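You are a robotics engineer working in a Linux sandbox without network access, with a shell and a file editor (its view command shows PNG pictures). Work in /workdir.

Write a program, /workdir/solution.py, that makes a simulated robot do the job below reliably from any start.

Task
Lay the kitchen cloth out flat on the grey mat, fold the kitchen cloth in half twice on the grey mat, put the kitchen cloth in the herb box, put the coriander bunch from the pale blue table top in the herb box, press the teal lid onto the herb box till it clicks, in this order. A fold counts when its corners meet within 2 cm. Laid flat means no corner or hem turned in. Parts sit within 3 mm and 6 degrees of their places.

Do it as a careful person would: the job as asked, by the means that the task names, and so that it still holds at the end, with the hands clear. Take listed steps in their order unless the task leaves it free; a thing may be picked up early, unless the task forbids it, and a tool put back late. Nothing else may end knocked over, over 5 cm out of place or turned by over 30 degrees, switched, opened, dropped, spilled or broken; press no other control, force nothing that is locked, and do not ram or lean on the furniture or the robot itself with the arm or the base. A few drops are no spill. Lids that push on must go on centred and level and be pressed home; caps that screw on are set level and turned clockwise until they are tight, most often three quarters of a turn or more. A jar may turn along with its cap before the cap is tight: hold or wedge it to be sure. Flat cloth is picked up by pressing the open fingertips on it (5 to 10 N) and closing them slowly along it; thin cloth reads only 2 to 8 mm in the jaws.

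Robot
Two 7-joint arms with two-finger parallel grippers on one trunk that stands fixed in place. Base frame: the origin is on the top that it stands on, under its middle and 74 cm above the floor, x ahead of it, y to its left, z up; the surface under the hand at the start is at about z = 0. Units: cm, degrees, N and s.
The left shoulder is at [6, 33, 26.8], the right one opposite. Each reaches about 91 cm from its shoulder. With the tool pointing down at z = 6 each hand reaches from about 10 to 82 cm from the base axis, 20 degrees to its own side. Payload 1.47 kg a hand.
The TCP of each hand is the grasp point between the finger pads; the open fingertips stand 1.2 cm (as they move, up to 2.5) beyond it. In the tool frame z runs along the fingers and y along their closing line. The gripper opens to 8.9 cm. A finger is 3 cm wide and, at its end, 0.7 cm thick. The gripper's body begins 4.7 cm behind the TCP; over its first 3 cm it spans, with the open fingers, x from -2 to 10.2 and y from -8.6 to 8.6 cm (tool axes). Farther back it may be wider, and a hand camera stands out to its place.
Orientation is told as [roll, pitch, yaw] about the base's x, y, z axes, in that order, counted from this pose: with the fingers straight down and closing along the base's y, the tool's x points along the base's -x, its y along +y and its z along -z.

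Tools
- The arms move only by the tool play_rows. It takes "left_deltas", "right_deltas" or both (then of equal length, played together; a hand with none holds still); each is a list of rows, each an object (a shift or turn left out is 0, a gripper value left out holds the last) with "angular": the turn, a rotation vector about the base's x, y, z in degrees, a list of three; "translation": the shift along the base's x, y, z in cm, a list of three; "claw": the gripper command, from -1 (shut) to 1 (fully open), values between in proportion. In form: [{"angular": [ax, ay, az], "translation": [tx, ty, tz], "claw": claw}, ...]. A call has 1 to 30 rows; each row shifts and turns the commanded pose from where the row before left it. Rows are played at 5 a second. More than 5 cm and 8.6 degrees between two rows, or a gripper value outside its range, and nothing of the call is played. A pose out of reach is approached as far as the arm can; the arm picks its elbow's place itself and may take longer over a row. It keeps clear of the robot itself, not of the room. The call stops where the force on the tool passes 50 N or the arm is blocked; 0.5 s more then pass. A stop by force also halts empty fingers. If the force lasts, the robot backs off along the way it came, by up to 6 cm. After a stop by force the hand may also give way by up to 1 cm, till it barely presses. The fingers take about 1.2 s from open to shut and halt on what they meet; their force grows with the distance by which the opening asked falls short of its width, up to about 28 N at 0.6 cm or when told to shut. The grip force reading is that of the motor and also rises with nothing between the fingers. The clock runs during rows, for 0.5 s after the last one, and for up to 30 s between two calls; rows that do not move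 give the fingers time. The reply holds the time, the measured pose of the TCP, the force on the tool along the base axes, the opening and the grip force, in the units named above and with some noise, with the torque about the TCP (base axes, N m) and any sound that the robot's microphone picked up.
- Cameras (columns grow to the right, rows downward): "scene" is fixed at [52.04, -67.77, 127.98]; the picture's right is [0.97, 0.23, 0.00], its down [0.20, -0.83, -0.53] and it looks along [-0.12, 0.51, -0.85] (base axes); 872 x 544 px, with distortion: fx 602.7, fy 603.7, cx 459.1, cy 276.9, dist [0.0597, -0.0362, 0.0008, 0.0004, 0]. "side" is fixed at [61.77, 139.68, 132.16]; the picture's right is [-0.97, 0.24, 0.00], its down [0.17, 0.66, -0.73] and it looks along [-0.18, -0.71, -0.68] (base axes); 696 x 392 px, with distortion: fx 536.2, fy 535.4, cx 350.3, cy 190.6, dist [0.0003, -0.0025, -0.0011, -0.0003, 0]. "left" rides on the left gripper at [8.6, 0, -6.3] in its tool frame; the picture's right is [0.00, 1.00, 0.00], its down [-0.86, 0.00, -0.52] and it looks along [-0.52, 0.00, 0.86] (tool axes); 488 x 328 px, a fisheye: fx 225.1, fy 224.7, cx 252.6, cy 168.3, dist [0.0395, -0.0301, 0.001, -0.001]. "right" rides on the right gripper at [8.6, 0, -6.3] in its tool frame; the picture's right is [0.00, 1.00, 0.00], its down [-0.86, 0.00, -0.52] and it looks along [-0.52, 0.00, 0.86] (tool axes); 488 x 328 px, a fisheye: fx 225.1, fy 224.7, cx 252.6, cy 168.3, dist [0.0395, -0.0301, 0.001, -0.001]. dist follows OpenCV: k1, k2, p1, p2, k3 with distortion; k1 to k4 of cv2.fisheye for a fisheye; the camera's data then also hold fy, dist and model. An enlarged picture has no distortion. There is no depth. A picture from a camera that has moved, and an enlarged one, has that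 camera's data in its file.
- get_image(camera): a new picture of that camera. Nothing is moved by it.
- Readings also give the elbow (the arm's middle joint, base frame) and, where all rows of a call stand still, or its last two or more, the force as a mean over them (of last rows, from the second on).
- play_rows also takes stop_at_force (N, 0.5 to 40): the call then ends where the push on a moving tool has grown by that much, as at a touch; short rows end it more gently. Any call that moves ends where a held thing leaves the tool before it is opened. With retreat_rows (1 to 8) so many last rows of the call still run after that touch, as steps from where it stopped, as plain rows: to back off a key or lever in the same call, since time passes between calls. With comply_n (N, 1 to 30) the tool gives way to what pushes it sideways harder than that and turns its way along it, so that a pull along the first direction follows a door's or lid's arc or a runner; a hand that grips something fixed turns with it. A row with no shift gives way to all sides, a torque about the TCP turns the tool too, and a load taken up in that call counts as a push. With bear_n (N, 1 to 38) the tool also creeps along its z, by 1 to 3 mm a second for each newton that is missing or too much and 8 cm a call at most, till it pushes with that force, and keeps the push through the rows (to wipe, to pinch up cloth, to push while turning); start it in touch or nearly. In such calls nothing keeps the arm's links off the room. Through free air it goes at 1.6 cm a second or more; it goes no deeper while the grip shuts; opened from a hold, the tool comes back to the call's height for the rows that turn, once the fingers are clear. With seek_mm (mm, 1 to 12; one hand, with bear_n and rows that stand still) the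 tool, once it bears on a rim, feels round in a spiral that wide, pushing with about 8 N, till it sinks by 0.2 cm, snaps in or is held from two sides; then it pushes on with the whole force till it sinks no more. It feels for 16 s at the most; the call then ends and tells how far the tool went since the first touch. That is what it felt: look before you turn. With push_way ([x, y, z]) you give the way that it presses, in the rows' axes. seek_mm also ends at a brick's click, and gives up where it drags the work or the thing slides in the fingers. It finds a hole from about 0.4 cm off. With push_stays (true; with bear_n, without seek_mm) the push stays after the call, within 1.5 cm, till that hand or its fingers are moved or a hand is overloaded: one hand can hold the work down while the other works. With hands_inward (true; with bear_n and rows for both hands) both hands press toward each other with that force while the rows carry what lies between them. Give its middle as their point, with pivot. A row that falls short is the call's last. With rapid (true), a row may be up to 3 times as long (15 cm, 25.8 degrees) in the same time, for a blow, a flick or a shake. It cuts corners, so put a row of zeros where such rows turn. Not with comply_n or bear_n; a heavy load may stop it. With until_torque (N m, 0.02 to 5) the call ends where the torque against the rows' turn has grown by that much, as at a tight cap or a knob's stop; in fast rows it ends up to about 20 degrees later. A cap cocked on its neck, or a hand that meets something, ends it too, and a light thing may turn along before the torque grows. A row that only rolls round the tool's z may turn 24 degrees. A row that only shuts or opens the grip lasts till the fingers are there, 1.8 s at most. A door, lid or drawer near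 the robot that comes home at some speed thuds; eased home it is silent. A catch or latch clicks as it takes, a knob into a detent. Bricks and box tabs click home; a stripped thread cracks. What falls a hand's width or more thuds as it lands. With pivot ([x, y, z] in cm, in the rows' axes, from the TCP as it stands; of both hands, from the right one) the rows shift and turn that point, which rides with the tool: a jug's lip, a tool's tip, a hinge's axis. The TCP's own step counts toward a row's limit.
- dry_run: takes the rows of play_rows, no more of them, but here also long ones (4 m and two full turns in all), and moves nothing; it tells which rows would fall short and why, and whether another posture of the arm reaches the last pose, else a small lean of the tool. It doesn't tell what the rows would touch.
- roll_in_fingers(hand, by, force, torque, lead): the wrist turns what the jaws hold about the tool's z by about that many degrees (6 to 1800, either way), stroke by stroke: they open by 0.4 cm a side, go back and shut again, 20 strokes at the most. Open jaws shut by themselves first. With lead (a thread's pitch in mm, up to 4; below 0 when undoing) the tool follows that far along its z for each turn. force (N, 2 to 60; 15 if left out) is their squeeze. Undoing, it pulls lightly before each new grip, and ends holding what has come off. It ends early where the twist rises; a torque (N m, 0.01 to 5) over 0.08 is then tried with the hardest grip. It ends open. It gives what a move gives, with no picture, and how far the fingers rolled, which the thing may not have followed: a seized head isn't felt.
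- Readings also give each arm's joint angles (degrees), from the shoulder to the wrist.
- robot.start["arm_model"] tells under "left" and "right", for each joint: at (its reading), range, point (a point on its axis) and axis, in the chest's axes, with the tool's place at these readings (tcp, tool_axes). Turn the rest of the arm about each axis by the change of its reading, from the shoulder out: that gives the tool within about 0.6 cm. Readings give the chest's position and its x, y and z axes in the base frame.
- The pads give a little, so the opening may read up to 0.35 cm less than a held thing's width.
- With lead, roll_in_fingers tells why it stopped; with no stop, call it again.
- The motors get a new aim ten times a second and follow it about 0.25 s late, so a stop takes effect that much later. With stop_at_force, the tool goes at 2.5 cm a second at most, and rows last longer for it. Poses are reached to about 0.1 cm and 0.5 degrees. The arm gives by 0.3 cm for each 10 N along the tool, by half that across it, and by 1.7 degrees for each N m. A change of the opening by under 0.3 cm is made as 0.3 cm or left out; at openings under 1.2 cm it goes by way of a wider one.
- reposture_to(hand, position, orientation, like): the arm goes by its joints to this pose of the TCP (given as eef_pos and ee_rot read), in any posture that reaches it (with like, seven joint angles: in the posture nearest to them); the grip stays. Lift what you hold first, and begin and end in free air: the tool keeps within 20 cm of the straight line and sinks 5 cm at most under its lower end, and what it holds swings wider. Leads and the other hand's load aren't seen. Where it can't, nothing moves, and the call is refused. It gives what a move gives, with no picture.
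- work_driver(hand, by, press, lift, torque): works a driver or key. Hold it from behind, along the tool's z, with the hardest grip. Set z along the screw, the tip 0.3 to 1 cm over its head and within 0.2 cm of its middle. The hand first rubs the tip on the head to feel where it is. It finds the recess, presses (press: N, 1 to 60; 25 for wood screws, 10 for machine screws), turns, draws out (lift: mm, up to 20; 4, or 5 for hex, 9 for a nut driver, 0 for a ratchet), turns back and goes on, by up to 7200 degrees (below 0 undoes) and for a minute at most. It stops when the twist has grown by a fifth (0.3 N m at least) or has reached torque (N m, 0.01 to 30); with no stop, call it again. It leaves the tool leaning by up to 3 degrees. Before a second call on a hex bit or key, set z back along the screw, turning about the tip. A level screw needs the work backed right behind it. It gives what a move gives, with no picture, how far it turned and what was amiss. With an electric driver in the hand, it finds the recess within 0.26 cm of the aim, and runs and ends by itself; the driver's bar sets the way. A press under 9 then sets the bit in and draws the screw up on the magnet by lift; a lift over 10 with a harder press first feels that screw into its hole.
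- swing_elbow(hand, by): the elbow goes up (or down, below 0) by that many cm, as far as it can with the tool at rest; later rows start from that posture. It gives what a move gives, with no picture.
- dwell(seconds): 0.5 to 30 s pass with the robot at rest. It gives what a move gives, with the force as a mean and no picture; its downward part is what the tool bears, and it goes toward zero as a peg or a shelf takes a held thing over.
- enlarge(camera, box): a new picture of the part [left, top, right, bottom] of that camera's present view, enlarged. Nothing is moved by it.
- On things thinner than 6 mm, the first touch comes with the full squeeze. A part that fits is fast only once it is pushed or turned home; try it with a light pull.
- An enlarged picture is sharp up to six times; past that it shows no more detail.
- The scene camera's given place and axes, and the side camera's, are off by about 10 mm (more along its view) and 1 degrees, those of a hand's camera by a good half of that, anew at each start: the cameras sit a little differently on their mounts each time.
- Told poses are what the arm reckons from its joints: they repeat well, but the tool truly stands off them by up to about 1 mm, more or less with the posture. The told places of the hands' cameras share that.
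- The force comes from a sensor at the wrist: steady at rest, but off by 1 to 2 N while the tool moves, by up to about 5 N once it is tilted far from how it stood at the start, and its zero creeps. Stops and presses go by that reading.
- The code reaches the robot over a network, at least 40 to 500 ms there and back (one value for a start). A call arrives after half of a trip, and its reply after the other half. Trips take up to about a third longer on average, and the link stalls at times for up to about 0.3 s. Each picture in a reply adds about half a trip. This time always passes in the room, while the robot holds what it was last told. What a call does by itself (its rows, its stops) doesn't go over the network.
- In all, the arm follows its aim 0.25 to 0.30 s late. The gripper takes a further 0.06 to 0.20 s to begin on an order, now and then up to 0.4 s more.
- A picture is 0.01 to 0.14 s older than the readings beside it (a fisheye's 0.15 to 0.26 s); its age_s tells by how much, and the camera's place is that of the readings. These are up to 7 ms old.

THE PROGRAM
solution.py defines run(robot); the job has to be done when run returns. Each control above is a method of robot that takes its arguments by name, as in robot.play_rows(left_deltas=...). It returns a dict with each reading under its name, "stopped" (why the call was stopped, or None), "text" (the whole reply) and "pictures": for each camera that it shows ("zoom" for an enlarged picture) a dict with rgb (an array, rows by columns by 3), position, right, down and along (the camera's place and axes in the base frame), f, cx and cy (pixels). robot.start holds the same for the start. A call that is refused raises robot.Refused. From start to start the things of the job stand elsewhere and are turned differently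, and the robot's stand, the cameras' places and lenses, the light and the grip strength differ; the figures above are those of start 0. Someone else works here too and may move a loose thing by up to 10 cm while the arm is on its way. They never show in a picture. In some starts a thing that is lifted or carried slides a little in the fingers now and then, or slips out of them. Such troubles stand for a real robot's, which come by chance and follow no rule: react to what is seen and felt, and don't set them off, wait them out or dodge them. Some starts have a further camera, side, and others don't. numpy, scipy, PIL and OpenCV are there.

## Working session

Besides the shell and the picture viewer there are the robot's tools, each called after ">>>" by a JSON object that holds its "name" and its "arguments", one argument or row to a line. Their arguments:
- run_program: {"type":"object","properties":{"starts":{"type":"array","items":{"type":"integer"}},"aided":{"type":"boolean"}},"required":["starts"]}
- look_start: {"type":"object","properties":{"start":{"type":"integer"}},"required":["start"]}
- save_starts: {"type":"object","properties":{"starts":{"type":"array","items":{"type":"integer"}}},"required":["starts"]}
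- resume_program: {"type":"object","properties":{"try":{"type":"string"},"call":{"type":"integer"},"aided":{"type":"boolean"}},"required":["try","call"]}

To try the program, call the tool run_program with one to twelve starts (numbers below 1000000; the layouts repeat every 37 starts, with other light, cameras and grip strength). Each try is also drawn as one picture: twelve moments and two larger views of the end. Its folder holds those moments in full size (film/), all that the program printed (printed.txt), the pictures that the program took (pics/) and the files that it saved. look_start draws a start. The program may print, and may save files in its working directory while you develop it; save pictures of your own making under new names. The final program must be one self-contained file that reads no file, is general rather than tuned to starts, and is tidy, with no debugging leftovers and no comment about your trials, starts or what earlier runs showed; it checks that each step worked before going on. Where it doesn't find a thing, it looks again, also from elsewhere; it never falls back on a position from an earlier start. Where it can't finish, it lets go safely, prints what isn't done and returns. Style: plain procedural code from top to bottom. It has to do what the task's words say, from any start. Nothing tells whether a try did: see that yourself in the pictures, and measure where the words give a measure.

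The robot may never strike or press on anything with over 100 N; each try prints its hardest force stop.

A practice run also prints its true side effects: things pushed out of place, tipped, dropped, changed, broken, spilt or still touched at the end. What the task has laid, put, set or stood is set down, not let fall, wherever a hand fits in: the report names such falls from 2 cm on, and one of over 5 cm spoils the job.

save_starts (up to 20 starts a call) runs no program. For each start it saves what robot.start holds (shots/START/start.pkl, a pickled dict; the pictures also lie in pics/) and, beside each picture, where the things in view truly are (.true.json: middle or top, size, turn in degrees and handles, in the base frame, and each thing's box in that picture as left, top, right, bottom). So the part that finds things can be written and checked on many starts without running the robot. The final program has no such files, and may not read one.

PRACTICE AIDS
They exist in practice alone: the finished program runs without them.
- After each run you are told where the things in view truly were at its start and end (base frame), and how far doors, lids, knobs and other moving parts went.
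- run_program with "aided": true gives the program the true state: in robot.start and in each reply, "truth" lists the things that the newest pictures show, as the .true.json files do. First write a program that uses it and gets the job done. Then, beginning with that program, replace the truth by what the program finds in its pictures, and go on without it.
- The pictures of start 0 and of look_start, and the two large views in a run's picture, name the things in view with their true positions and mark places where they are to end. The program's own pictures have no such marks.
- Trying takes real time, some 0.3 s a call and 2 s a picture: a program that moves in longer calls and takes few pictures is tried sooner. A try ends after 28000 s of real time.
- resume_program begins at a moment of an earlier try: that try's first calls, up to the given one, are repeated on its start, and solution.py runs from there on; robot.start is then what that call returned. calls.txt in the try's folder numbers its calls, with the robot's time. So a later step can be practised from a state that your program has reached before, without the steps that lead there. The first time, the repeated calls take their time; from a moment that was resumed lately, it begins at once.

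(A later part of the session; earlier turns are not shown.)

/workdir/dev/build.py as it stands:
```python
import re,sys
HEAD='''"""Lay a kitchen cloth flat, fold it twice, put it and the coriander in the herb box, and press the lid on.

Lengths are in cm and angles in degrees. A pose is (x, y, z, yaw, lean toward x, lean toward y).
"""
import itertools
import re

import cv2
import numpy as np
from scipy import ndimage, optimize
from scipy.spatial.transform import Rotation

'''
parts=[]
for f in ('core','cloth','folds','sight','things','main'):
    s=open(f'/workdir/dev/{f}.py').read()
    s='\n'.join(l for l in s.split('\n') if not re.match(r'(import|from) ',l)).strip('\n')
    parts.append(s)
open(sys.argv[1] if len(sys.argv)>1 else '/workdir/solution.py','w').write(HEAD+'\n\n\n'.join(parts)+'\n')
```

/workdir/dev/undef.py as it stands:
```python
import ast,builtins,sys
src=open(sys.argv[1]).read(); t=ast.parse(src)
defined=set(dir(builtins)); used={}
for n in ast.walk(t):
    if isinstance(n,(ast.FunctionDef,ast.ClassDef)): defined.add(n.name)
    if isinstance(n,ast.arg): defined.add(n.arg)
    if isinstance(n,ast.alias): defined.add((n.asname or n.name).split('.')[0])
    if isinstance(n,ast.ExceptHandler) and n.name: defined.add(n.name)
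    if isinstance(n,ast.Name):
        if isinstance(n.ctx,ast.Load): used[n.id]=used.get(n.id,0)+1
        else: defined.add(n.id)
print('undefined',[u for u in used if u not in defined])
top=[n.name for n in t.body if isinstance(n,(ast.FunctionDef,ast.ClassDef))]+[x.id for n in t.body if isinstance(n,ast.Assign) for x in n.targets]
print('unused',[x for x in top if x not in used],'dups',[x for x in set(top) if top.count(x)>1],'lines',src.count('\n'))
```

>>> {"name": "run_program", "arguments": {
  "starts": [84,85,86,87,88,89,90,91,92,93,94,95],
  "aided": true
}}

```text
start 84: the program ran to its end; ended at 565 s after 250 calls; force stops 0; side effects: none; picture: runs/191_start84/film.png
truly, at the start (base frame, cm): kitchen cloth middle [27.5, 38.2, 2.0], its own corners [[24.8, 29.2, 0.1], [31.1, 31.6, 0.1], [28.6, 46.5, 0.3], [15.5, 43.3, 1.2]], 25% lying open; grey mat top [36.4, 8.0, 0.3], turned -90.0 degrees; herb box top [40.7, -25.7, 0.4], turned -113.0 degrees; coriander bunch middle [10.7, -10.0, 1.7], turned -85.0 degrees; herb box middle [40.7, -25.7, 3.5], turned -113.0 degrees; herb box lid middle [51.4, 44.2, 1.8], turned 75.0 degrees; rack post middle [40.4, -45.0, 10.1], turned -90.0 degrees; rack post middle [34.4, -45.0, 10.1], turned -90.0 degrees
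truly, at the end (base frame, cm): kitchen cloth middle [36.0, 8.1, 0.7], its own corners [[22.3, -5.6, 0.4], [47.0, -8.6, 0.4], [48.6, 21.7, 0.4], [25.2, 23.4, 0.4]], 85% lying open; grey mat top [36.4, 8.0, 0.3], turned -90.0 degrees; herb box top [40.6, -27.0, 0.4], turned -112.0 degrees; coriander bunch middle [10.7, -10.0, 1.7], turned -85.0 degrees; herb box middle [40.6, -27.0, 3.5], turned -112.0 degrees; herb box lid middle [51.4, 44.2, 1.8], turned 75.0 degrees; rack post middle [34.4, -45.0, 10.1], turned -90.0 degrees; rack post middle [40.4, -45.0, 10.1], turned -90.0 degrees; rack post middle [28.4, -45.0, 10.1], turned -90.0 degrees; rack post middle [22.4, -45.0, 10.1], turned -90.0 degrees; post holder middle [31.4, -45.0, 1.8], turned -90.0 degrees; yellow basket middle [33.4, -59.5, 3.1], turned 0.0 degrees
[0.25] r28/0.23 l34/0.23 apexl u0.92 y6 layl-1 c0.2 [0.94] pull1 39.9/41.3 g2.6 [0.97] pull0 40.1/41.7 g0.9 [0.97] FLAT@97 [41.6, 39.9] [0.51] STRIP@108 True 0.5 [33.3, 13.6] sm 0.7 [0.52] w 1.03 [0.28] Q@131 False spread 13.4 13.4 [17.9, 13.1] [18.8, 15.3] 241 [[0.1,3.7,-0.3],[-0.2,2.5,-0.4],[-0.4,-9.7,0.0],[0.6,3.4,0.6]] [0.28] r24/0.28 l30/0.76 l31/0.23 r38/0.16 apexl u0.96 y-6 l34/0.21 apexr u0.96 y-4 layr-1 c0.3 CAP t 565.2 calls 250

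start 85: the program ran to its end; ended at 543 s after 250 calls; force stops 0; side effects: hb cloth is still touched; picture: runs/191_start85/film.png
truly, at the start (base frame, cm): kitchen cloth middle [27.0, 52.1, 2.1], its own corners [[22.1, 43.8, 0.1], [30.6, 43.0, 0.1], [28.6, 58.2, 3.1], [16.8, 55.0, 0.1]], 24% lying open; grey mat top [36.4, 18.0, 0.3], turned -90.0 degrees; herb box top [49.3, -16.9, 0.4], turned -105.0 degrees; coriander bunch middle [15.3, -14.8, 1.7], turned -79.0 degrees; herb box middle [49.3, -16.9, 3.5], turned -105.0 degrees; herb box lid middle [53.3, 62.6, 1.8], turned -30.0 degrees; rack post middle [40.4, -35.0, 10.1], turned -90.0 degrees; rack post middle [34.4, -35.0, 10.1], turned -90.0 degrees
truly, at the end (base frame, cm): kitchen cloth middle [35.5, 15.0, 39.4], its own corners [[31.8, 16.1, 36.9], [34.5, 15.5, 58.1], [32.9, 8.9, 29.5], [38.7, 16.2, 21.7]], 15% lying open; grey mat top [36.4, 18.0, 0.3], turned -90.0 degrees; herb box top [49.3, -16.9, 0.4], turned -105.0 degrees; coriander bunch middle [15.3, -14.8, 1.7], turned -79.0 degrees; herb box middle [49.3, -16.9, 3.5], turned -105.0 degrees; herb box lid middle [53.3, 62.6, 1.8], turned -30.0 degrees
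[0.24] r36/0.16 notip l30/0.24 r29/0.20 l34/0.20 apexl u0.99 y5 layl-1 c0.6 [0.81] laylr+1 c0.0 [0.95] laylr-1 c0.3 [0.95] laylr+1 c0.0 [0.96] layFLIPlr+1 c0.0 [0.65] r31/0.20 l31/0.32 r28/0.16 CAP t 542.6 calls 250

start 86: the program ran to its end; ended at 476 s after 250 calls; force stops 0; side effects: hb cloth is still touched; picture: runs/191_start86/film.png
truly, at the start (base frame, cm): kitchen cloth middle [31.5, 40.0, 2.2], its own corners [[27.3, 32.6, 0.5], [37.0, 34.3, 0.1], [30.8, 46.0, 3.9], [19.5, 38.0, 0.1]], 25% lying open; grey mat top [36.4, 8.0, 0.3], turned -90.0 degrees; herb box top [42.0, -26.1, 0.4], turned 46.0 degrees; coriander bunch middle [14.6, -21.3, 1.7], turned -170.0 degrees; herb box middle [42.0, -26.1, 3.5], turned 46.0 degrees; herb box lid middle [52.4, 49.7, 1.8], turned -72.0 degrees
truly, at the end (base frame, cm): kitchen cloth middle [39.6, 16.8, 0.7], its own corners [[34.1, 24.4, 1.5], [33.7, 24.4, 1.4], [33.6, 24.8, 0.8], [33.6, 24.4, 0.4]], 26% lying open; grey mat top [36.4, 8.0, 0.3], turned -90.0 degrees; herb box top [42.0, -26.1, 0.4], turned 46.0 degrees; coriander bunch middle [14.6, -21.3, 1.7], turned -170.0 degrees; herb box middle [42.0, -26.1, 3.5], turned 46.0 degrees; herb box lid middle [52.4, 49.7, 1.8], turned -72.0 degrees; rack post middle [34.4, -45.0, 10.1], turned -90.0 degrees; rack post middle [40.4, -45.0, 10.1], turned -90.0 degrees; rack post middle [28.4, -45.0, 10.1], turned -90.0 degrees; rack post middle [22.4, -45.0, 10.1], turned -90.0 degrees; post holder middle [31.4, -45.0, 1.8], turned -90.0 degrees; yellow basket middle [33.4, -59.5, 3.1], turned 0.0 degrees
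[0.25] r27/0.20 l32/0.20 r34/0.20 apexl u0.97 y7 layl-1 c0.2 [0.39] r39/0.15 l36/0.15 apexl u0.97 y7 layl-1 c0.2 [0.73] laylr+1 c0.0 [0.97] pull0 40.2/41.9 g1.1 [0.99] layFLIPlr-1 c0.0 [0.69] laylr+1 c0.0 [0.98] pull1 41.4/40.3 g0.7 [0.99] FLAT@221 [41.2, 40.2] [0.51] STRIP@232 True 0.7 [32.9, 13.4] sm 0.6 [0.51] w 0.95 CAP t 475.6 calls 250

start 87: the program ran to its end; ended at 520 s after 219 calls; force stops 0; side effects: none; picture: runs/191_start87/film.png
truly, at the start (base frame, cm): kitchen cloth middle [26.7, 48.2, 2.2], its own corners [[23.9, 38.9, 0.4], [31.7, 40.6, 0.1], [27.2, 55.3, 0.1], [14.9, 52.0, 0.1]], 24% lying open; grey mat top [36.4, 18.0, 0.3], turned -90.0 degrees; herb box top [38.7, -15.5, 0.4], turned -86.0 degrees; coriander bunch middle [18.9, -8.6, 1.7], turned 66.0 degrees; herb box middle [38.7, -15.5, 3.5], turned -86.0 degrees; herb box lid middle [53.5, 58.6, 1.8], turned 151.0 degrees; rack post middle [40.4, -35.0, 10.1], turned -90.0 degrees
truly, at the end (base frame, cm): kitchen cloth middle [38.9, -15.0, 1.1], its own corners [[32.0, -8.8, 1.3], [32.0, -8.2, 0.7], [32.3, -7.8, 0.6], [32.3, -8.2, 0.5]], 23% lying open; grey mat top [36.4, 18.0, 0.3], turned -90.0 degrees; herb box top [39.1, -15.5, 0.4], turned -86.0 degrees; coriander bunch middle [39.5, -15.0, 2.9], turned 95.0 degrees; herb box middle [39.1, -15.5, 3.5], turned -86.0 degrees; herb box lid middle [39.1, -15.5, 8.1], turned 94.0 degrees; rack post middle [40.4, -35.0, 10.1], turned -90.0 degrees; rack post middle [34.4, -35.0, 10.1], turned -90.0 degrees; rack post middle [28.4, -35.0, 10.1], turned -90.0 degrees; post holder middle [31.4, -35.0, 1.8], turned -90.0 degrees; rack post middle [22.4, -35.0, 10.1], turned -90.0 degrees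; yellow basket middle [33.4, -49.5, 3.1], turned 0.0 degrees; post cap middle [42.1, -63.0, 0.9], turned -90.0 degrees; post cap middle [47.7, -63.0, 0.9], turned -90.0 degrees; green basket middle [27.4, -75.0, 3.1], turned -90.0 degrees
Done.
[0.24] r30/0.29 l38/0.14 apexl u0.90 y-4 l38/0.25 apexr u0.75 y-3 layr-1 c0.5 [0.86] pull1 38.0/39.4 g1.4 [0.92] pull0 38.9/40.5 g0.9 [0.93] pull1 40.0/39.4 g0.7 [0.98] FLAT@122 [41.4, 40.5] [0.51] STRIP@133 True 1.1 [33.0, 13.4] sm 1.1 [0.51] w 1.08 [0.27] Q@155 True spread 0.9 0.8 [16.5, 13.2] [16.7, 13.5] 222 [[0.0,-0.3,0.5],[-0.4,-0.2,-0.1],[0.2,0.4,-0.2],[0.2,0.0,-0.2]] ridge 0.97 rim 68 BOX@176 True spread 1.5 1.2 4.3 carry z4.1 bunch [0.1, -0.1] z 2.9 tilt 8 0.0 IN box:None takel z10.5 press True CLOSED TROUBLE(None) t 520.0 calls 219

start 88: the program ran to its end; ended at 467 s after 250 calls; force stops 0; side effects: none; picture: runs/191_start88/film.png
truly, at the start (base frame, cm): kitchen cloth middle [27.3, 38.9, 2.0], its own corners [[25.9, 29.5, 0.1], [34.4, 31.5, 0.2], [27.8, 48.2, 0.4], [16.2, 38.4, 0.1]], 24% lying open; grey mat top [36.4, 8.0, 0.3], turned -90.0 degrees; herb box top [54.4, -28.3, 0.4], turned 165.0 degrees; coriander bunch middle [17.4, -15.7, 1.7], turned 107.0 degrees; herb box middle [54.4, -28.3, 3.5], turned 165.0 degrees; herb box lid middle [53.5, 43.6, 1.8], turned -146.0 degrees
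truly, at the end (base frame, cm): kitchen cloth middle [54.0, -28.6, 1.0], its own corners [[45.7, -33.0, 1.4], [45.5, -32.7, 1.0], [45.5, -32.8, 0.7], [45.6, -32.6, 0.5]], 23% lying open; grey mat top [36.4, 8.0, 0.3], turned -90.0 degrees; herb box top [54.5, -28.4, 0.4], turned 165.0 degrees; coriander bunch middle [55.0, -28.2, 2.9], turned -16.0 degrees; herb box middle [54.5, -28.4, 3.5], turned 165.0 degrees; herb box lid middle [36.7, 8.2, 2.1], turned -148.0 degrees
[0.24] r29/0.27 l36/0.23 apexl u0.95 y-5 l36/0.19 apexr u0.96 y-6 layr-1 c0.2 [0.84] laylr+1 c0.1 [0.97] FLAT@120 [40.8, 40.6] [0.51] STRIP@131 True 0.6 [33.3, 13.4] sm 0.5 [0.51] w 0.72 [0.26] Q@154 True spread 1.0 0.6 [16.9, 13.0] [17.1, 13.3] 223 [[0.1,0.1,0.5],[0.0,0.3,0.2],[0.0,-0.0,-0.3],[-0.1,-0.3,-0.4]] ridge 0.49 rim 50 BOX@176 True spread 1.0 0.4 4.8 carry z3.4 carry z3.5 IN takel TROUBLE(stopped in row 7 (left hand): the held thing left the tool; ) takel z4.5 taker CAP t 466.9 calls 250

start 89: the program ran to its end; ended at 510 s after 228 calls; force stops 0; side effects: none; picture: runs/191_start89/film.png
truly, at the start (base frame, cm): kitchen cloth middle [26.5, 73.0, 2.0], its own corners [[24.7, 63.5, 0.1], [32.1, 67.6, 0.1], [25.7, 79.2, 2.8], [14.5, 72.5, 0.1]], 27% lying open; grey mat top [36.4, 38.0, 0.3], turned -90.0 degrees; herb box top [47.8, 2.5, 0.4], turned 92.0 degrees; coriander bunch middle [18.7, 14.0, 1.7], turned 65.0 degrees; herb box middle [47.8, 2.5, 3.5], turned 92.0 degrees; herb box lid middle [56.7, 67.4, 1.8], turned 150.0 degrees; rack post middle [40.4, -15.0, 10.1], turned -90.0 degrees; rack post middle [34.4, -15.0, 10.1], turned -90.0 degrees; rack post middle [28.4, -15.0, 10.1], turned -90.0 degrees; rack post middle [22.4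, -15.0, 10.1], turned -90.0 degrees; post holder middle [31.4, -15.0, 1.8], turned -90.0 degrees
truly, at the end (base frame, cm): kitchen cloth middle [47.7, 2.4, 0.8], its own corners [[41.5, 10.2, 0.9], [41.9, 9.7, 1.1], [41.7, 10.3, 0.5], [41.5, 10.0, 0.6]], 27% lying open; grey mat top [36.4, 38.0, 0.3], turned -90.0 degrees; herb box top [47.8, 2.4, 0.4], turned 92.0 degrees; coriander bunch middle [47.6, 2.9, 2.5], turned 92.0 degrees; herb box middle [47.8, 2.4, 3.5], turned 92.0 degrees; herb box lid middle [47.8, 2.4, 8.1], turned 92.0 degrees; rack post middle [40.4, -15.0, 10.1], turned -90.0 degrees; rack post middle [34.4, -15.0, 10.1], turned -90.0 degrees; rack post middle [28.4, -15.0, 10.1], turned -90.0 degrees; post holder middle [31.4, -15.0, 1.8], turned -90.0 degrees; yellow basket middle [33.4, -29.5, 3.1], turned 0.0 degrees; rack post middle [22.4, -15.0, 10.1], turned -90.0 degrees; post cap middle [42.1, -43.0, 0.9], turned -90.0 degrees; post cap middle [47.7, -43.0, 0.9], turned -90.0 degrees; green basket middle [27.4, -55.0, 3.1], turned -90.0 degrees
Done.
[0.27] r24/0.35 notip l26/0.19 r34/0.26 apexl u0.94 y5 layl-1 c0.4 [0.78] laylr+1 c1.2 [0.95] pull0 39.4/41.2 g0.6 [0.99] FLAT@132 [40.9, 41.0] [0.51] STRIP@143 True 0.5 [32.9, 13.2] sm 0.3 [0.51] w 0.35 [0.27] Q@165 True spread 0.7 0.5 [16.5, 13.0] [16.7, 13.2] 218 [[-0.1,0.2,0.1],[0.3,-0.1,0.3],[-0.1,-0.1,-0.3],[-0.1,0.0,-0.2]] ridge 1.09 rim 78 BOX@186 True spread 0.9 0.8 3.4 carry z3.2 IN box:None takel z10.4 press True CLOSED TROUBLE(None) t 509.4 calls 228

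start 90: the program ran to its end; ended at 533 s after 247 calls; force stops 0; side effects: none; picture: runs/191_start90/film.png
truly, at the start (base frame, cm): kitchen cloth middle [23.9, 46.5, 2.0], its own corners [[23.9, 36.9, 0.3], [31.3, 41.9, 0.1], [23.3, 55.9, 0.1], [15.0, 42.9, 0.1]], 25% lying open; grey mat top [31.4, 13.0, 0.3], turned -90.0 degrees; herb box top [39.2, -21.9, 0.4], turned -77.0 degrees; coriander bunch middle [13.1, -15.1, 1.7], turned 88.0 degrees; herb box middle [39.2, -21.9, 3.5], turned -77.0 degrees; herb box lid middle [53.2, 44.6, 1.8], turned 29.0 degrees
truly, at the end (base frame, cm): kitchen cloth middle [39.3, -22.8, 1.0], its own corners [[31.9, -16.9, 1.3], [31.6, -17.0, 0.5], [31.2, -17.4, 0.5], [33.2, -18.4, 0.5]], 23% lying open; grey mat top [31.4, 13.0, 0.3], turned -90.0 degrees; herb box top [39.7, -22.4, 0.4], turned -77.0 degrees; coriander bunch middle [39.2, -21.6, 2.5], turned 102.0 degrees; herb box middle [39.7, -22.4, 3.5], turned -77.0 degrees; herb box lid middle [39.7, -22.4, 8.1], turned -77.0 degrees; rack post middle [35.4, -40.0, 10.1], turned -90.0 degrees; rack post middle [29.4, -40.0, 10.1], turned -90.0 degrees; rack post middle [23.4, -40.0, 10.1], turned -90.0 degrees; post holder middle [26.4, -40.0, 1.8], turned -90.0 degrees; rack post middle [17.4, -40.0, 10.1], turned -90.0 degrees; yellow basket middle [28.4, -54.5, 3.1], turned 0.0 degrees; post cap middle [37.1, -68.0, 0.9], turned -90.0 degrees; post cap middle [42.7, -68.0, 0.9], turned -90.0 degrees; green basket middle [22.4, -80.0, 3.1], turned -90.0 degrees
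Done.
[0.25] r30/0.24 l36/0.97 l36/0.16 apexl u0.94 y-5 l36/0.24 apexr u0.95 y-4 layr-1 c0.8 [0.83] laylr+1 c0.0 [0.97] FLAT@135 [41.2, 40.2] [0.51] STRIP@147 True 1.2 [33.1, 13.3] sm 1.2 [0.51] w 1.05 [0.25] Q@169 True spread 1.4 0.9 [16.6, 12.9] [16.8, 13.2] 218 [[0.6,0.2,0.6],[-0.2,0.0,-0.0],[-0.2,0.0,-0.2],[-0.1,-0.3,-0.3]] ridge 0.68 rim 76 BOX@189 True spread 2.4 2.4 4.0 carry bunch [-0.0, -1.0] z 1.7 tilt 0 0.0 z3.4 carry bunch [-0.1, -0.8] z 2.0 tilt 0 0.0 z3.2 IN takel z10.5 press True CLOSED TROUBLE(None) t 533.3 calls 247

start 91: the program ran to its end; ended at 513 s after 250 calls; force stops 0; side effects: none; picture: runs/191_start91/film.png
truly, at the start (base frame, cm): kitchen cloth middle [24.9, 41.2, 2.1], its own corners [[22.8, 32.1, 0.5], [29.1, 34.1, 0.1], [24.8, 48.3, 0.1], [13.3, 49.1, 0.7]], 23% lying open; grey mat top [36.4, 8.0, 0.3], turned -90.0 degrees; herb box top [40.5, -26.0, 0.4], turned -101.0 degrees; coriander bunch middle [17.0, -20.3, 1.7], turned 95.0 degrees; herb box middle [40.5, -26.0, 3.5], turned -101.0 degrees; herb box lid middle [51.6, 39.6, 1.8], turned -4.0 degrees
truly, at the end (base frame, cm): kitchen cloth middle [40.1, -25.8, 0.9], its own corners [[34.2, -18.9, 1.5], [35.6, -17.0, 0.8], [35.7, -17.0, 0.7], [35.9, -17.1, 0.5]], 25% lying open; grey mat top [36.4, 8.0, 0.3], turned -90.0 degrees; herb box top [40.5, -26.3, 0.4], turned -102.0 degrees; coriander bunch middle [40.6, -26.2, 2.6], turned 78.0 degrees; herb box middle [40.5, -26.3, 3.5], turned -102.0 degrees; herb box lid middle [51.6, 39.6, 1.8], turned -4.0 degrees; rack post middle [34.4, -45.0, 10.1], turned -90.0 degrees; rack post middle [28.4, -45.0, 10.1], turned -90.0 degrees; rack post middle [40.4, -45.0, 10.1], turned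 -90.0 degrees; rack post middle [22.4, -45.0, 10.1], turned -90.0 degrees; post holder middle [31.4, -45.0, 1.8], turned -90.0 degrees; yellow basket middle [33.4, -59.5, 3.1], turned 0.0 degrees
[0.23] r24/0.24 l29/0.20 r33/0.00 r34/0.20 apexl u0.92 y-5 l33/0.24 apexr u0.91 y-5 layr-1 c0.2 [0.77] laylr+1 c0.0 [0.97] pull1 41.7/39.8 g0.5 [1.0] FLAT@160 [41.5, 41.0] [0.51] STRIP@171 True 1.0 [33.3, 13.2] sm 1.0 [0.51] w 0.79 [0.27] Q@193 True spread 0.9 0.7 [16.6, 13.1] [16.8, 13.4] 222 [[-0.2,-0.3,0.5],[-0.1,0.2,-0.1],[0.1,0.3,-0.1],[0.0,-0.1,-0.2]] ridge 0.53 rim 73 BOX@214 True spread 2.9 2.7 5.0 carry bunch [0.6, -0.6] z 1.7 tilt 0 0.0 z3.7 carry z3.4 IN CAP t 512.6 calls 250

start 92: the program ran to its end; ended at 539 s after 235 calls; force stops 0; side effects: none; picture: runs/191_start92/film.png
truly, at the start (base frame, cm): kitchen cloth middle [22.5, 51.5, 1.8], its own corners [[17.9, 43.5, 0.1], [25.7, 44.6, 0.1], [28.5, 59.0, 0.3], [13.5, 52.1, 0.1]], 27% lying open; grey mat top [36.4, 18.0, 0.3], turned -90.0 degrees; herb box top [49.3, -16.0, 0.4], turned 161.0 degrees; coriander bunch middle [19.5, -20.2, 1.7], turned -180.0 degrees; herb box middle [49.3, -16.0, 3.5], turned 161.0 degrees; herb box lid middle [51.3, 65.3, 1.8], turned -143.0 degrees
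truly, at the end (base frame, cm): kitchen cloth middle [50.3, -16.5, 1.0], its own corners [[41.6, -20.6, 1.2], [40.5, -19.6, 0.5], [42.1, -20.6, 0.5], [43.2, -17.7, 0.5]], 24% lying open; grey mat top [36.4, 18.0, 0.3], turned -90.0 degrees; herb box top [49.8, -16.1, 0.4], turned 161.0 degrees; coriander bunch middle [49.5, -15.8, 2.5], turned 161.0 degrees; herb box middle [49.8, -16.1, 3.5], turned 161.0 degrees; herb box lid middle [49.8, -16.1, 8.1], turned 161.0 degrees; rack post middle [40.4, -35.0, 10.1], turned -90.0 degrees; rack post middle [34.4, -35.0, 10.1], turned -90.0 degrees; rack post middle [28.4, -35.0, 10.1], turned -90.0 degrees; post holder middle [31.4, -35.0, 1.8], turned -90.0 degrees; yellow basket middle [33.4, -49.5, 3.1], turned 0.0 degrees; rack post middle [22.4, -35.0, 10.1], turned -90.0 degrees; post cap middle [42.1, -63.0, 0.9], turned -90.0 degrees; post cap middle [47.7, -63.0, 0.9], turned -90.0 degrees; green basket middle [27.4, -75.0, 3.1], turned -90.0 degrees
Done.
[0.27] r34/0.21 l34/0.21 apexl u0.96 y-5 l35/0.29 apexr u0.87 y-3 layr-1 c0.5 [0.9] pull1 39.1/39.1 g1.4 [0.94] pull0 40.3/40.3 g0.7 [0.95] pull1 41.5/39.3 g0.3 [0.99] FLAT@124 [41.6, 40.9] [0.51] STRIP@135 True 1.1 [33.2, 13.3] sm 1.0 [0.51] w 0.73 [0.27] Q@158 True spread 1.4 1.4 [16.9, 13.0] [17.1, 13.4] 223 [[0.0,0.4,0.6],[0.0,0.6,-0.2],[-0.1,-0.3,-0.1],[0.0,-0.8,-0.2]] ridge 0.75 rim 77 BOX@178 True spread 3.2 3.1 3.8 carry z3.3 carry z3.3 IN takel z11.0 press True CLOSED TROUBLE(None) t 538.8 calls 235

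start 93: the program ran to its end; ended at 554 s after 248 calls; force stops 0; side effects: none; picture: runs/191_start93/film.png
truly, at the start (base frame, cm): kitchen cloth middle [29.2, 33.0, 2.1], its own corners [[23.4, 24.8, 0.1], [32.8, 23.0, 0.1], [30.0, 40.4, 0.1], [19.6, 43.3, 1.2]], 30% lying open; grey mat top [36.4, -2.0, 0.3], turned -90.0 degrees; herb box top [43.3, -36.5, 0.4], turned -83.0 degrees; coriander bunch middle [16.4, -20.6, 1.7], turned 89.0 degrees; herb box middle [43.3, -36.5, 3.5], turned -83.0 degrees; herb box lid middle [54.3, 32.2, 1.8], turned -179.0 degrees; rack post middle [40.4, -55.0, 10.1], turned -90.0 degrees; rack post middle [34.4, -55.0, 10.1], turned -90.0 degrees
truly, at the end (base frame, cm): kitchen cloth middle [43.0, -36.7, 0.8], its own corners [[36.4, -29.1, 0.6], [36.8, -29.0, 0.5], [36.5, -30.2, 1.2], [36.5, -29.0, 0.9]], 26% lying open; grey mat top [36.4, -2.0, 0.3], turned -90.0 degrees; herb box top [43.4, -36.5, 0.4], turned -83.0 degrees; coriander bunch middle [43.1, -36.1, 2.5], turned 97.0 degrees; herb box middle [43.4, -36.5, 3.5], turned -83.0 degrees; herb box lid middle [43.4, -36.5, 8.1], turned 97.0 degrees; rack post middle [40.4, -55.0, 10.1], turned -90.0 degrees; rack post middle [34.4, -55.0, 10.1], turned -90.0 degrees; rack post middle [28.4, -55.0, 10.1], turned -90.0 degrees; post holder middle [31.4, -55.0, 1.8], turned -90.0 degrees; rack post middle [22.4, -55.0, 10.1], turned -90.0 degrees; yellow basket middle [33.4, -69.5, 3.1], turned 0.0 degrees
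Done.
[0.3] r29/0.00 r30/0.22 l35/0.22 apexl u0.95 y7 layl-1 c0.2 [0.96] pull0 40.2/41.2 g0.8 [0.97] FLAT@108 [40.9, 40.4] [0.51] STRIP@120 True 0.4 [33.0, 13.4] sm 0.4 [0.51] w 0.36 [0.27] Q@143 True spread 1.5 1.4 [16.8, 12.9] [17.1, 13.2] 219 [[-0.5,-0.5,-0.2],[-0.3,-0.3,-0.3],[0.6,-0.1,0.4],[0.1,0.8,0.1]] ridge 0.68 rim 58 BOX@163 True spread 1.5 1.3 3.7 carry bunch [0.3, -0.6] z 1.7 tilt 0 0.0 z4.3 carry z3.4 IN takel z6.1 taker TROUBLE(a thing is not in the fingers) taker z10.5 press True CLOSED TROUBLE(None) t 554.3 calls 248

start 94: the program ran to its end; ended at 545 s after 250 calls; force stops 0; side effects: hb cloth is still touched; picture: runs/191_start94/film.png
truly, at the start (base frame, cm): kitchen cloth middle [24.1, 52.3, 1.9], its own corners [[23.3, 44.8, 0.1], [30.3, 47.8, 0.1], [23.0, 57.9, 4.6], [12.4, 47.6, 0.1]], 27% lying open; grey mat top [36.4, 18.0, 0.3], turned -90.0 degrees; herb box top [41.8, -17.7, 0.4], turned 90.0 degrees; coriander bunch middle [10.5, -11.3, 1.7], turned -21.0 degrees; herb box middle [41.8, -17.7, 3.5], turned 90.0 degrees; herb box lid middle [51.8, 54.4, 1.8], turned 37.0 degrees; rack post middle [40.4, -35.0, 10.1], turned -90.0 degrees; rack post middle [34.4, -35.0, 10.1], turned -90.0 degrees; rack post middle [28.4, -35.0, 10.1], turned -90.0 degrees
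truly, at the end (base frame, cm): kitchen cloth middle [16.6, 17.9, 8.6], its own corners [[18.4, 34.2, 3.2], [15.9, 34.2, 3.7], [15.6, 1.8, 3.2], [17.0, 2.1, 2.6]], 15% lying open; grey mat top [36.4, 18.0, 0.3], turned -90.0 degrees; herb box top [41.8, -17.7, 0.4], turned 90.0 degrees; coriander bunch middle [10.5, -11.3, 1.7], turned -21.0 degrees; herb box middle [41.8, -17.7, 3.5], turned 90.0 degrees; herb box lid middle [51.8, 54.4, 1.8], turned 37.0 degrees; rack post middle [22.4, -35.0, 10.1], turned -90.0 degrees; rack post middle [28.4, -35.0, 10.1], turned -90.0 degrees; rack post middle [34.4, -35.0, 10.1], turned -90.0 degrees; post holder middle [31.4, -35.0, 1.8], turned -90.0 degrees; rack post middle [40.4, -35.0, 10.1], turned -90.0 degrees
[0.27] r27/0.32 l33/0.27 apexl u0.96 y-2 l32/0.32 r32/0.20 l30/0.24 r31/0.24 TROUBLE(the cloth does not come to hang from one corner) [0.25] r30/0.27 l35/0.20 apexl u0.89 y-10 l36/0.20 apexr u0.98 y-7 layr-1 c0.5 [0.85] laylr+1 c0.0 [0.99] FLAT@245 [40.9, 40.9] CAP t 545.2 calls 250

start 95: the program ran to its end; ended at 412 s after 206 calls; force stops 0; side effects: none; picture: runs/191_start95/film.png
truly, at the start (base frame, cm): kitchen cloth middle [23.8, 54.0, 1.6], its own corners [[20.4, 45.8, 0.1], [28.0, 47.1, 0.1], [27.9, 62.0, 0.3], [13.2, 57.1, 0.1]], 26% lying open; grey mat top [36.4, 18.0, 0.3], turned -90.0 degrees; herb box top [44.7, -16.8, 0.4], turned -97.0 degrees; coriander bunch middle [13.8, -14.0, 1.7], turned -137.0 degrees; herb box middle [44.7, -16.8, 3.5], turned -97.0 degrees; herb box lid middle [54.7, 61.8, 1.8], turned -28.0 degrees; rack post middle [40.4, -35.0, 10.1], turned -90.0 degrees
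truly, at the end (base frame, cm): kitchen cloth middle [44.4, -16.4, 1.0], its own corners [[39.7, -8.3, 0.7], [39.9, -8.3, 0.5], [39.6, -8.3, 1.2], [39.6, -8.2, 0.9]], 23% lying open; grey mat top [36.4, 18.0, 0.3], turned -90.0 degrees; coriander bunch middle [45.2, -17.2, 2.8], turned -97.0 degrees; herb box middle [45.2, -16.8, 3.5], turned -97.0 degrees; herb box lid middle [45.2, -16.8, 8.1], turned -97.0 degrees; rack post middle [40.4, -35.0, 10.1], turned -90.0 degrees; rack post middle [34.4, -35.0, 10.1], turned -90.0 degrees; rack post middle [28.4, -35.0, 10.1], turned -90.0 degrees; post holder middle [31.4, -35.0, 1.8], turned -90.0 degrees; rack post middle [22.4, -35.0, 10.1], turned -90.0 degrees; yellow basket middle [33.4, -49.5, 3.1], turned 0.0 degrees; post cap middle [42.1, -63.0, 0.9], turned -90.0 degrees; post cap middle [47.7, -63.0, 0.9], turned -90.0 degrees; green basket middle [27.4, -75.0, 3.1], turned -90.0 degrees
Done.
[0.26] r29/0.19 l37/0.15 apexl u0.97 y2 layl-1 c0.5 [0.95] pull0 39.1/42.0 g0.6 [0.95] pull1 41.3/39.9 g0.5 [0.98] FLAT@96 [41.1, 40.6] [0.51] STRIP@107 True 0.3 [33.1, 13.4] sm 0.3 [0.51] w 0.65 [0.26] Q@129 True spread 1.0 0.9 [16.8, 13.1] [17.0, 13.4] 223 [[-0.1,-0.3,-0.1],[0.0,-0.3,-0.3],[-0.1,0.1,0.4],[0.0,0.6,0.1]] ridge 0.53 rim 75 BOX@149 True spread 1.1 0.4 4.6 carry z3.1 box [0.5, 0.0] z 3.5 tilt 0 0.0 carry z3.2 IN takel z11.2 press True CLOSED TROUBLE(None) t 411.7 calls 206
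```

```bash
cd /workdir/dev; wc -l *.py; python3 build.py && python3 undef.py ../solution.py; wc -l ../solution.py
```

```text
    35 air0.py
    21 apex.py
    45 batch.py
    20 build.py
   604 cloth.py
   486 cloth_v2.py
   525 cloth_v3.py
   528 cloth_v4.py
   541 cloth_v5.py
   565 cloth_v6.py
   588 cloth_v7.py
   599 cloth_v8.py
   463 core.py
    72 dbg.py
    54 drive.py
    29 e_fold.py
    17 e_open.py
    17 e_over.py
    32 e_stow.py
    41 e_tuck.py
    64 exp.py
    11 f1.py
    15 f2.py
    14 feas.py
    15 fold2log.py
    61 folds.py
    39 folds_v1.py
    46 folds_v2.py
    48 folds_v3.py
    62 folds_v4.py
    28 full.py
    21 hang.py
    34 kin.py
     4 last.py
    74 lib0.py
     7 ls.py
    50 main.py
    10 mont.py
    10 moved.py
    17 notip.py
   295 old_cloth.py
   422 old_core.py
    17 pick.py
    13 q.py
    12 quad.py
    13 shapes.py
    22 show.py
    94 sight.py
    53 study.py
    24 tb.py
   277 things.py
   261 things_v1.py
   276 things_v2.py
    24 tipeval.py
    27 tipsdbg.py
    25 tipshow.py
    17 tri.py
    10 tri2.py
    14 undef.py
    19 vtest.py
    44 x0.py
    28 x1.py
    13 zoomc.py
  7912 total
undefined []
unused [] dups [] lines 1554
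1554 ../solution.py
```

```bash
cd /workdir/dev; cat main.py; cat folds.py
```

```text
from things import *

STEPS = ("lay the cloth flat", "fold the cloth twice", "put the cloth in the box", "put the coriander in the box",
         "press the lid on the box")


def fold_and_stow(guess):
    """Flatten, fold and stow the cloth; after each step, go on from the last one that a look bears out. Gives the box."""
    middle, folds = now["mat"]["centre"], 0
    for _ in range(40):
        try:
            shape = see_cloth(guess) if folds else None
            while folds and not lies_folded(shape, folds):
                folds -= 1
            now["done"] = 2 if folds == 2 else min(folds, 1)
            if folds == 0:
                shape = flatten(guess)
                folds, guess = 1, middle
                fold_lengthwise(shape["box"])
            elif folds == 1:
                folds, guess = 2, middle + [3, 8]
                fold_across(shape["box"])
            else:
                stow_cloth(shape["box"], see_box(middle + [12, -32]))
                if lies_in_box(see_box(now["box"]["centre"])):
                    return now["box"]
        except Trouble:
            if now["reading"]["time_s"] > PATIENCE:
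                raise
            put_cloth_down()
    raise Trouble("the cloth does not come to lie folded in the box")


def run(robot):
    now.update(robot=robot, reading=robot.start, model=robot.start["arm_model"], lenses=robot.start["pictures"],
               camera_error=dict.fromkeys(HANDS, np.zeros(6)), done=0)
    try:
        places = cloth_places(survey())
        box = fold_and_stow(places[0] if places else now["mat"]["centre"] + [-8, 32])
        now["done"] = 3
        box = stow_bunch(box)
        now["done"] = 4
        close_box(box)
        print("Done.")
    except (Trouble, robot.Refused) as trouble:
        print(f"Stopped, as {trouble}. Not done: {'; '.join(STEPS[now['done']:])}.")
    try:
        let_go_safely()
    except (Trouble, robot.Refused) as trouble:
        print(f"The hands could not be taken clear: {trouble}")
from cloth import *


def tip_pose(hand, xy, z, yaw, lean=0.0, roll=0.0):
    """The shut fingertips at this place; the hand leans along its closing line and rolls about it."""
    pose = aim(hand, xy, z + 2.5, *yaw_and_lean(Rotation.from_euler("ZXY", [yaw, lean, roll], degrees=True)))
    pose[:3] = np.r_[xy, z] - finger_reach(0) * axes_of(pose)[:, 2]
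    return pose


def fold_lengthwise(box):
    """Pinch up both ends of the long middle line and trail the two hanging halves down on to the mat, one on the other."""
    turn, gap, hang = wrap(box["angle"] - 90, 180), box["size"][0] - 3.2, box["size"][1] / 2 - 2.2
    start = now["mat"]["centre"] * [0, 1] + [17, 0]

    def both(middle, z, turn=0.0, lean=0.0):
        return {hand: tip_pose(hand, middle - INWARD[hand] * (gap - 0.3) / 2 * towards(90 + turn), z, FACING[hand] + turn,
                               -INWARD[hand] * lean) for hand in HANDS}

    pinch({hand: grip_pose(hand, box["centre"] - INWARD[hand] * gap / 2 * towards(90 + turn), FACING[hand] + turn, 4.4, 360)
           for hand in HANDS}, 4.4)
    move(through([both(box["centre"], hang + 5, turn), both(start, hang + 4, 0, 30)]), speed=12)
    rest(1)
    need_hold(HANDS)
    slope = ((1, hang + 1.3, 30), (19, hang - 1.5, 25), (25, 4, 25), (28, 1.3, 35))
    move(through([both(start + [run, 0], z, 0, lean) for run, z, lean in slope]), speed=14)
    let_go(HANDS, 1.5)


def smooth_end(end, way):
    """Stroke the end of the strip outward, to lay down the hem that a pinch has raised."""
    come_down({"left": grip_pose("left", end - 6.5 * way, wrap(heading(way) - 90, 180) - 180, 0, 360)}, 0)
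    spread({"left": way}, {"left": 7.5})
    let_go(["left"], None)


def fold_across(box):
    """Scoop up both layers at the right end of the strip, lay that end on the left one and smooth it down."""
    smooth_corners(box, np.argsort(box["corners"][:, 0])[:2], [6.0] * 4)
    box = see_cloth(box["centre"])["box"]
    middle, half, yaw = box["centre"], box["size"][0] / 2, wrap(box["angle"] - 90, 180) - 180
    way, open_side = towards(yaw - 90), 4.2 * towards(yaw)
    for bite, tilt in ((3.6, 3), (4.2, 4), (3.4, 5)):
        pinch({"left": grip_pose("left", middle - (half - bite) * way, yaw, bite + 1.3, 360, tilt * way)}, bite + 1.3, {"left": way})
        if width_of("left") > 0.34:
            break
        let_go(["left"], 3.0)
        smooth_end(middle - half * way + open_side, -way)
    need_hold(["left"])
    end = half - bite + 0.4
    arc = ((1 - end, 4, 0), (-7, 9, 0), (0, 11, 20), (7, 8.5, 40), (end - 1, 3.5, 40), (end, 1.9, 40))
    move({"left": [tip_pose("left", middle + run * way, z, yaw, lean) for run, z, lean in arc]}, speed=12)
    let_go(["left"], 3.0)
    smooth_end(middle + half * way + open_side, way)


def lies_folded(shape, folds):
    """Whether the cloth lies on the mat, folded so often; corners that do not meet show as an outline too large or too small."""
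    size = np.divide(CLOTH_SIZE, (folds, 2))
    return (np.all(shape["size"] < size + (1.45, 1.35)) and np.all(shape["box"]["size"] > size - (1.0, 0.7))
            and shape["area"] > (400, 203)[folds - 1] and on_mat(shape["box"], 20))
```

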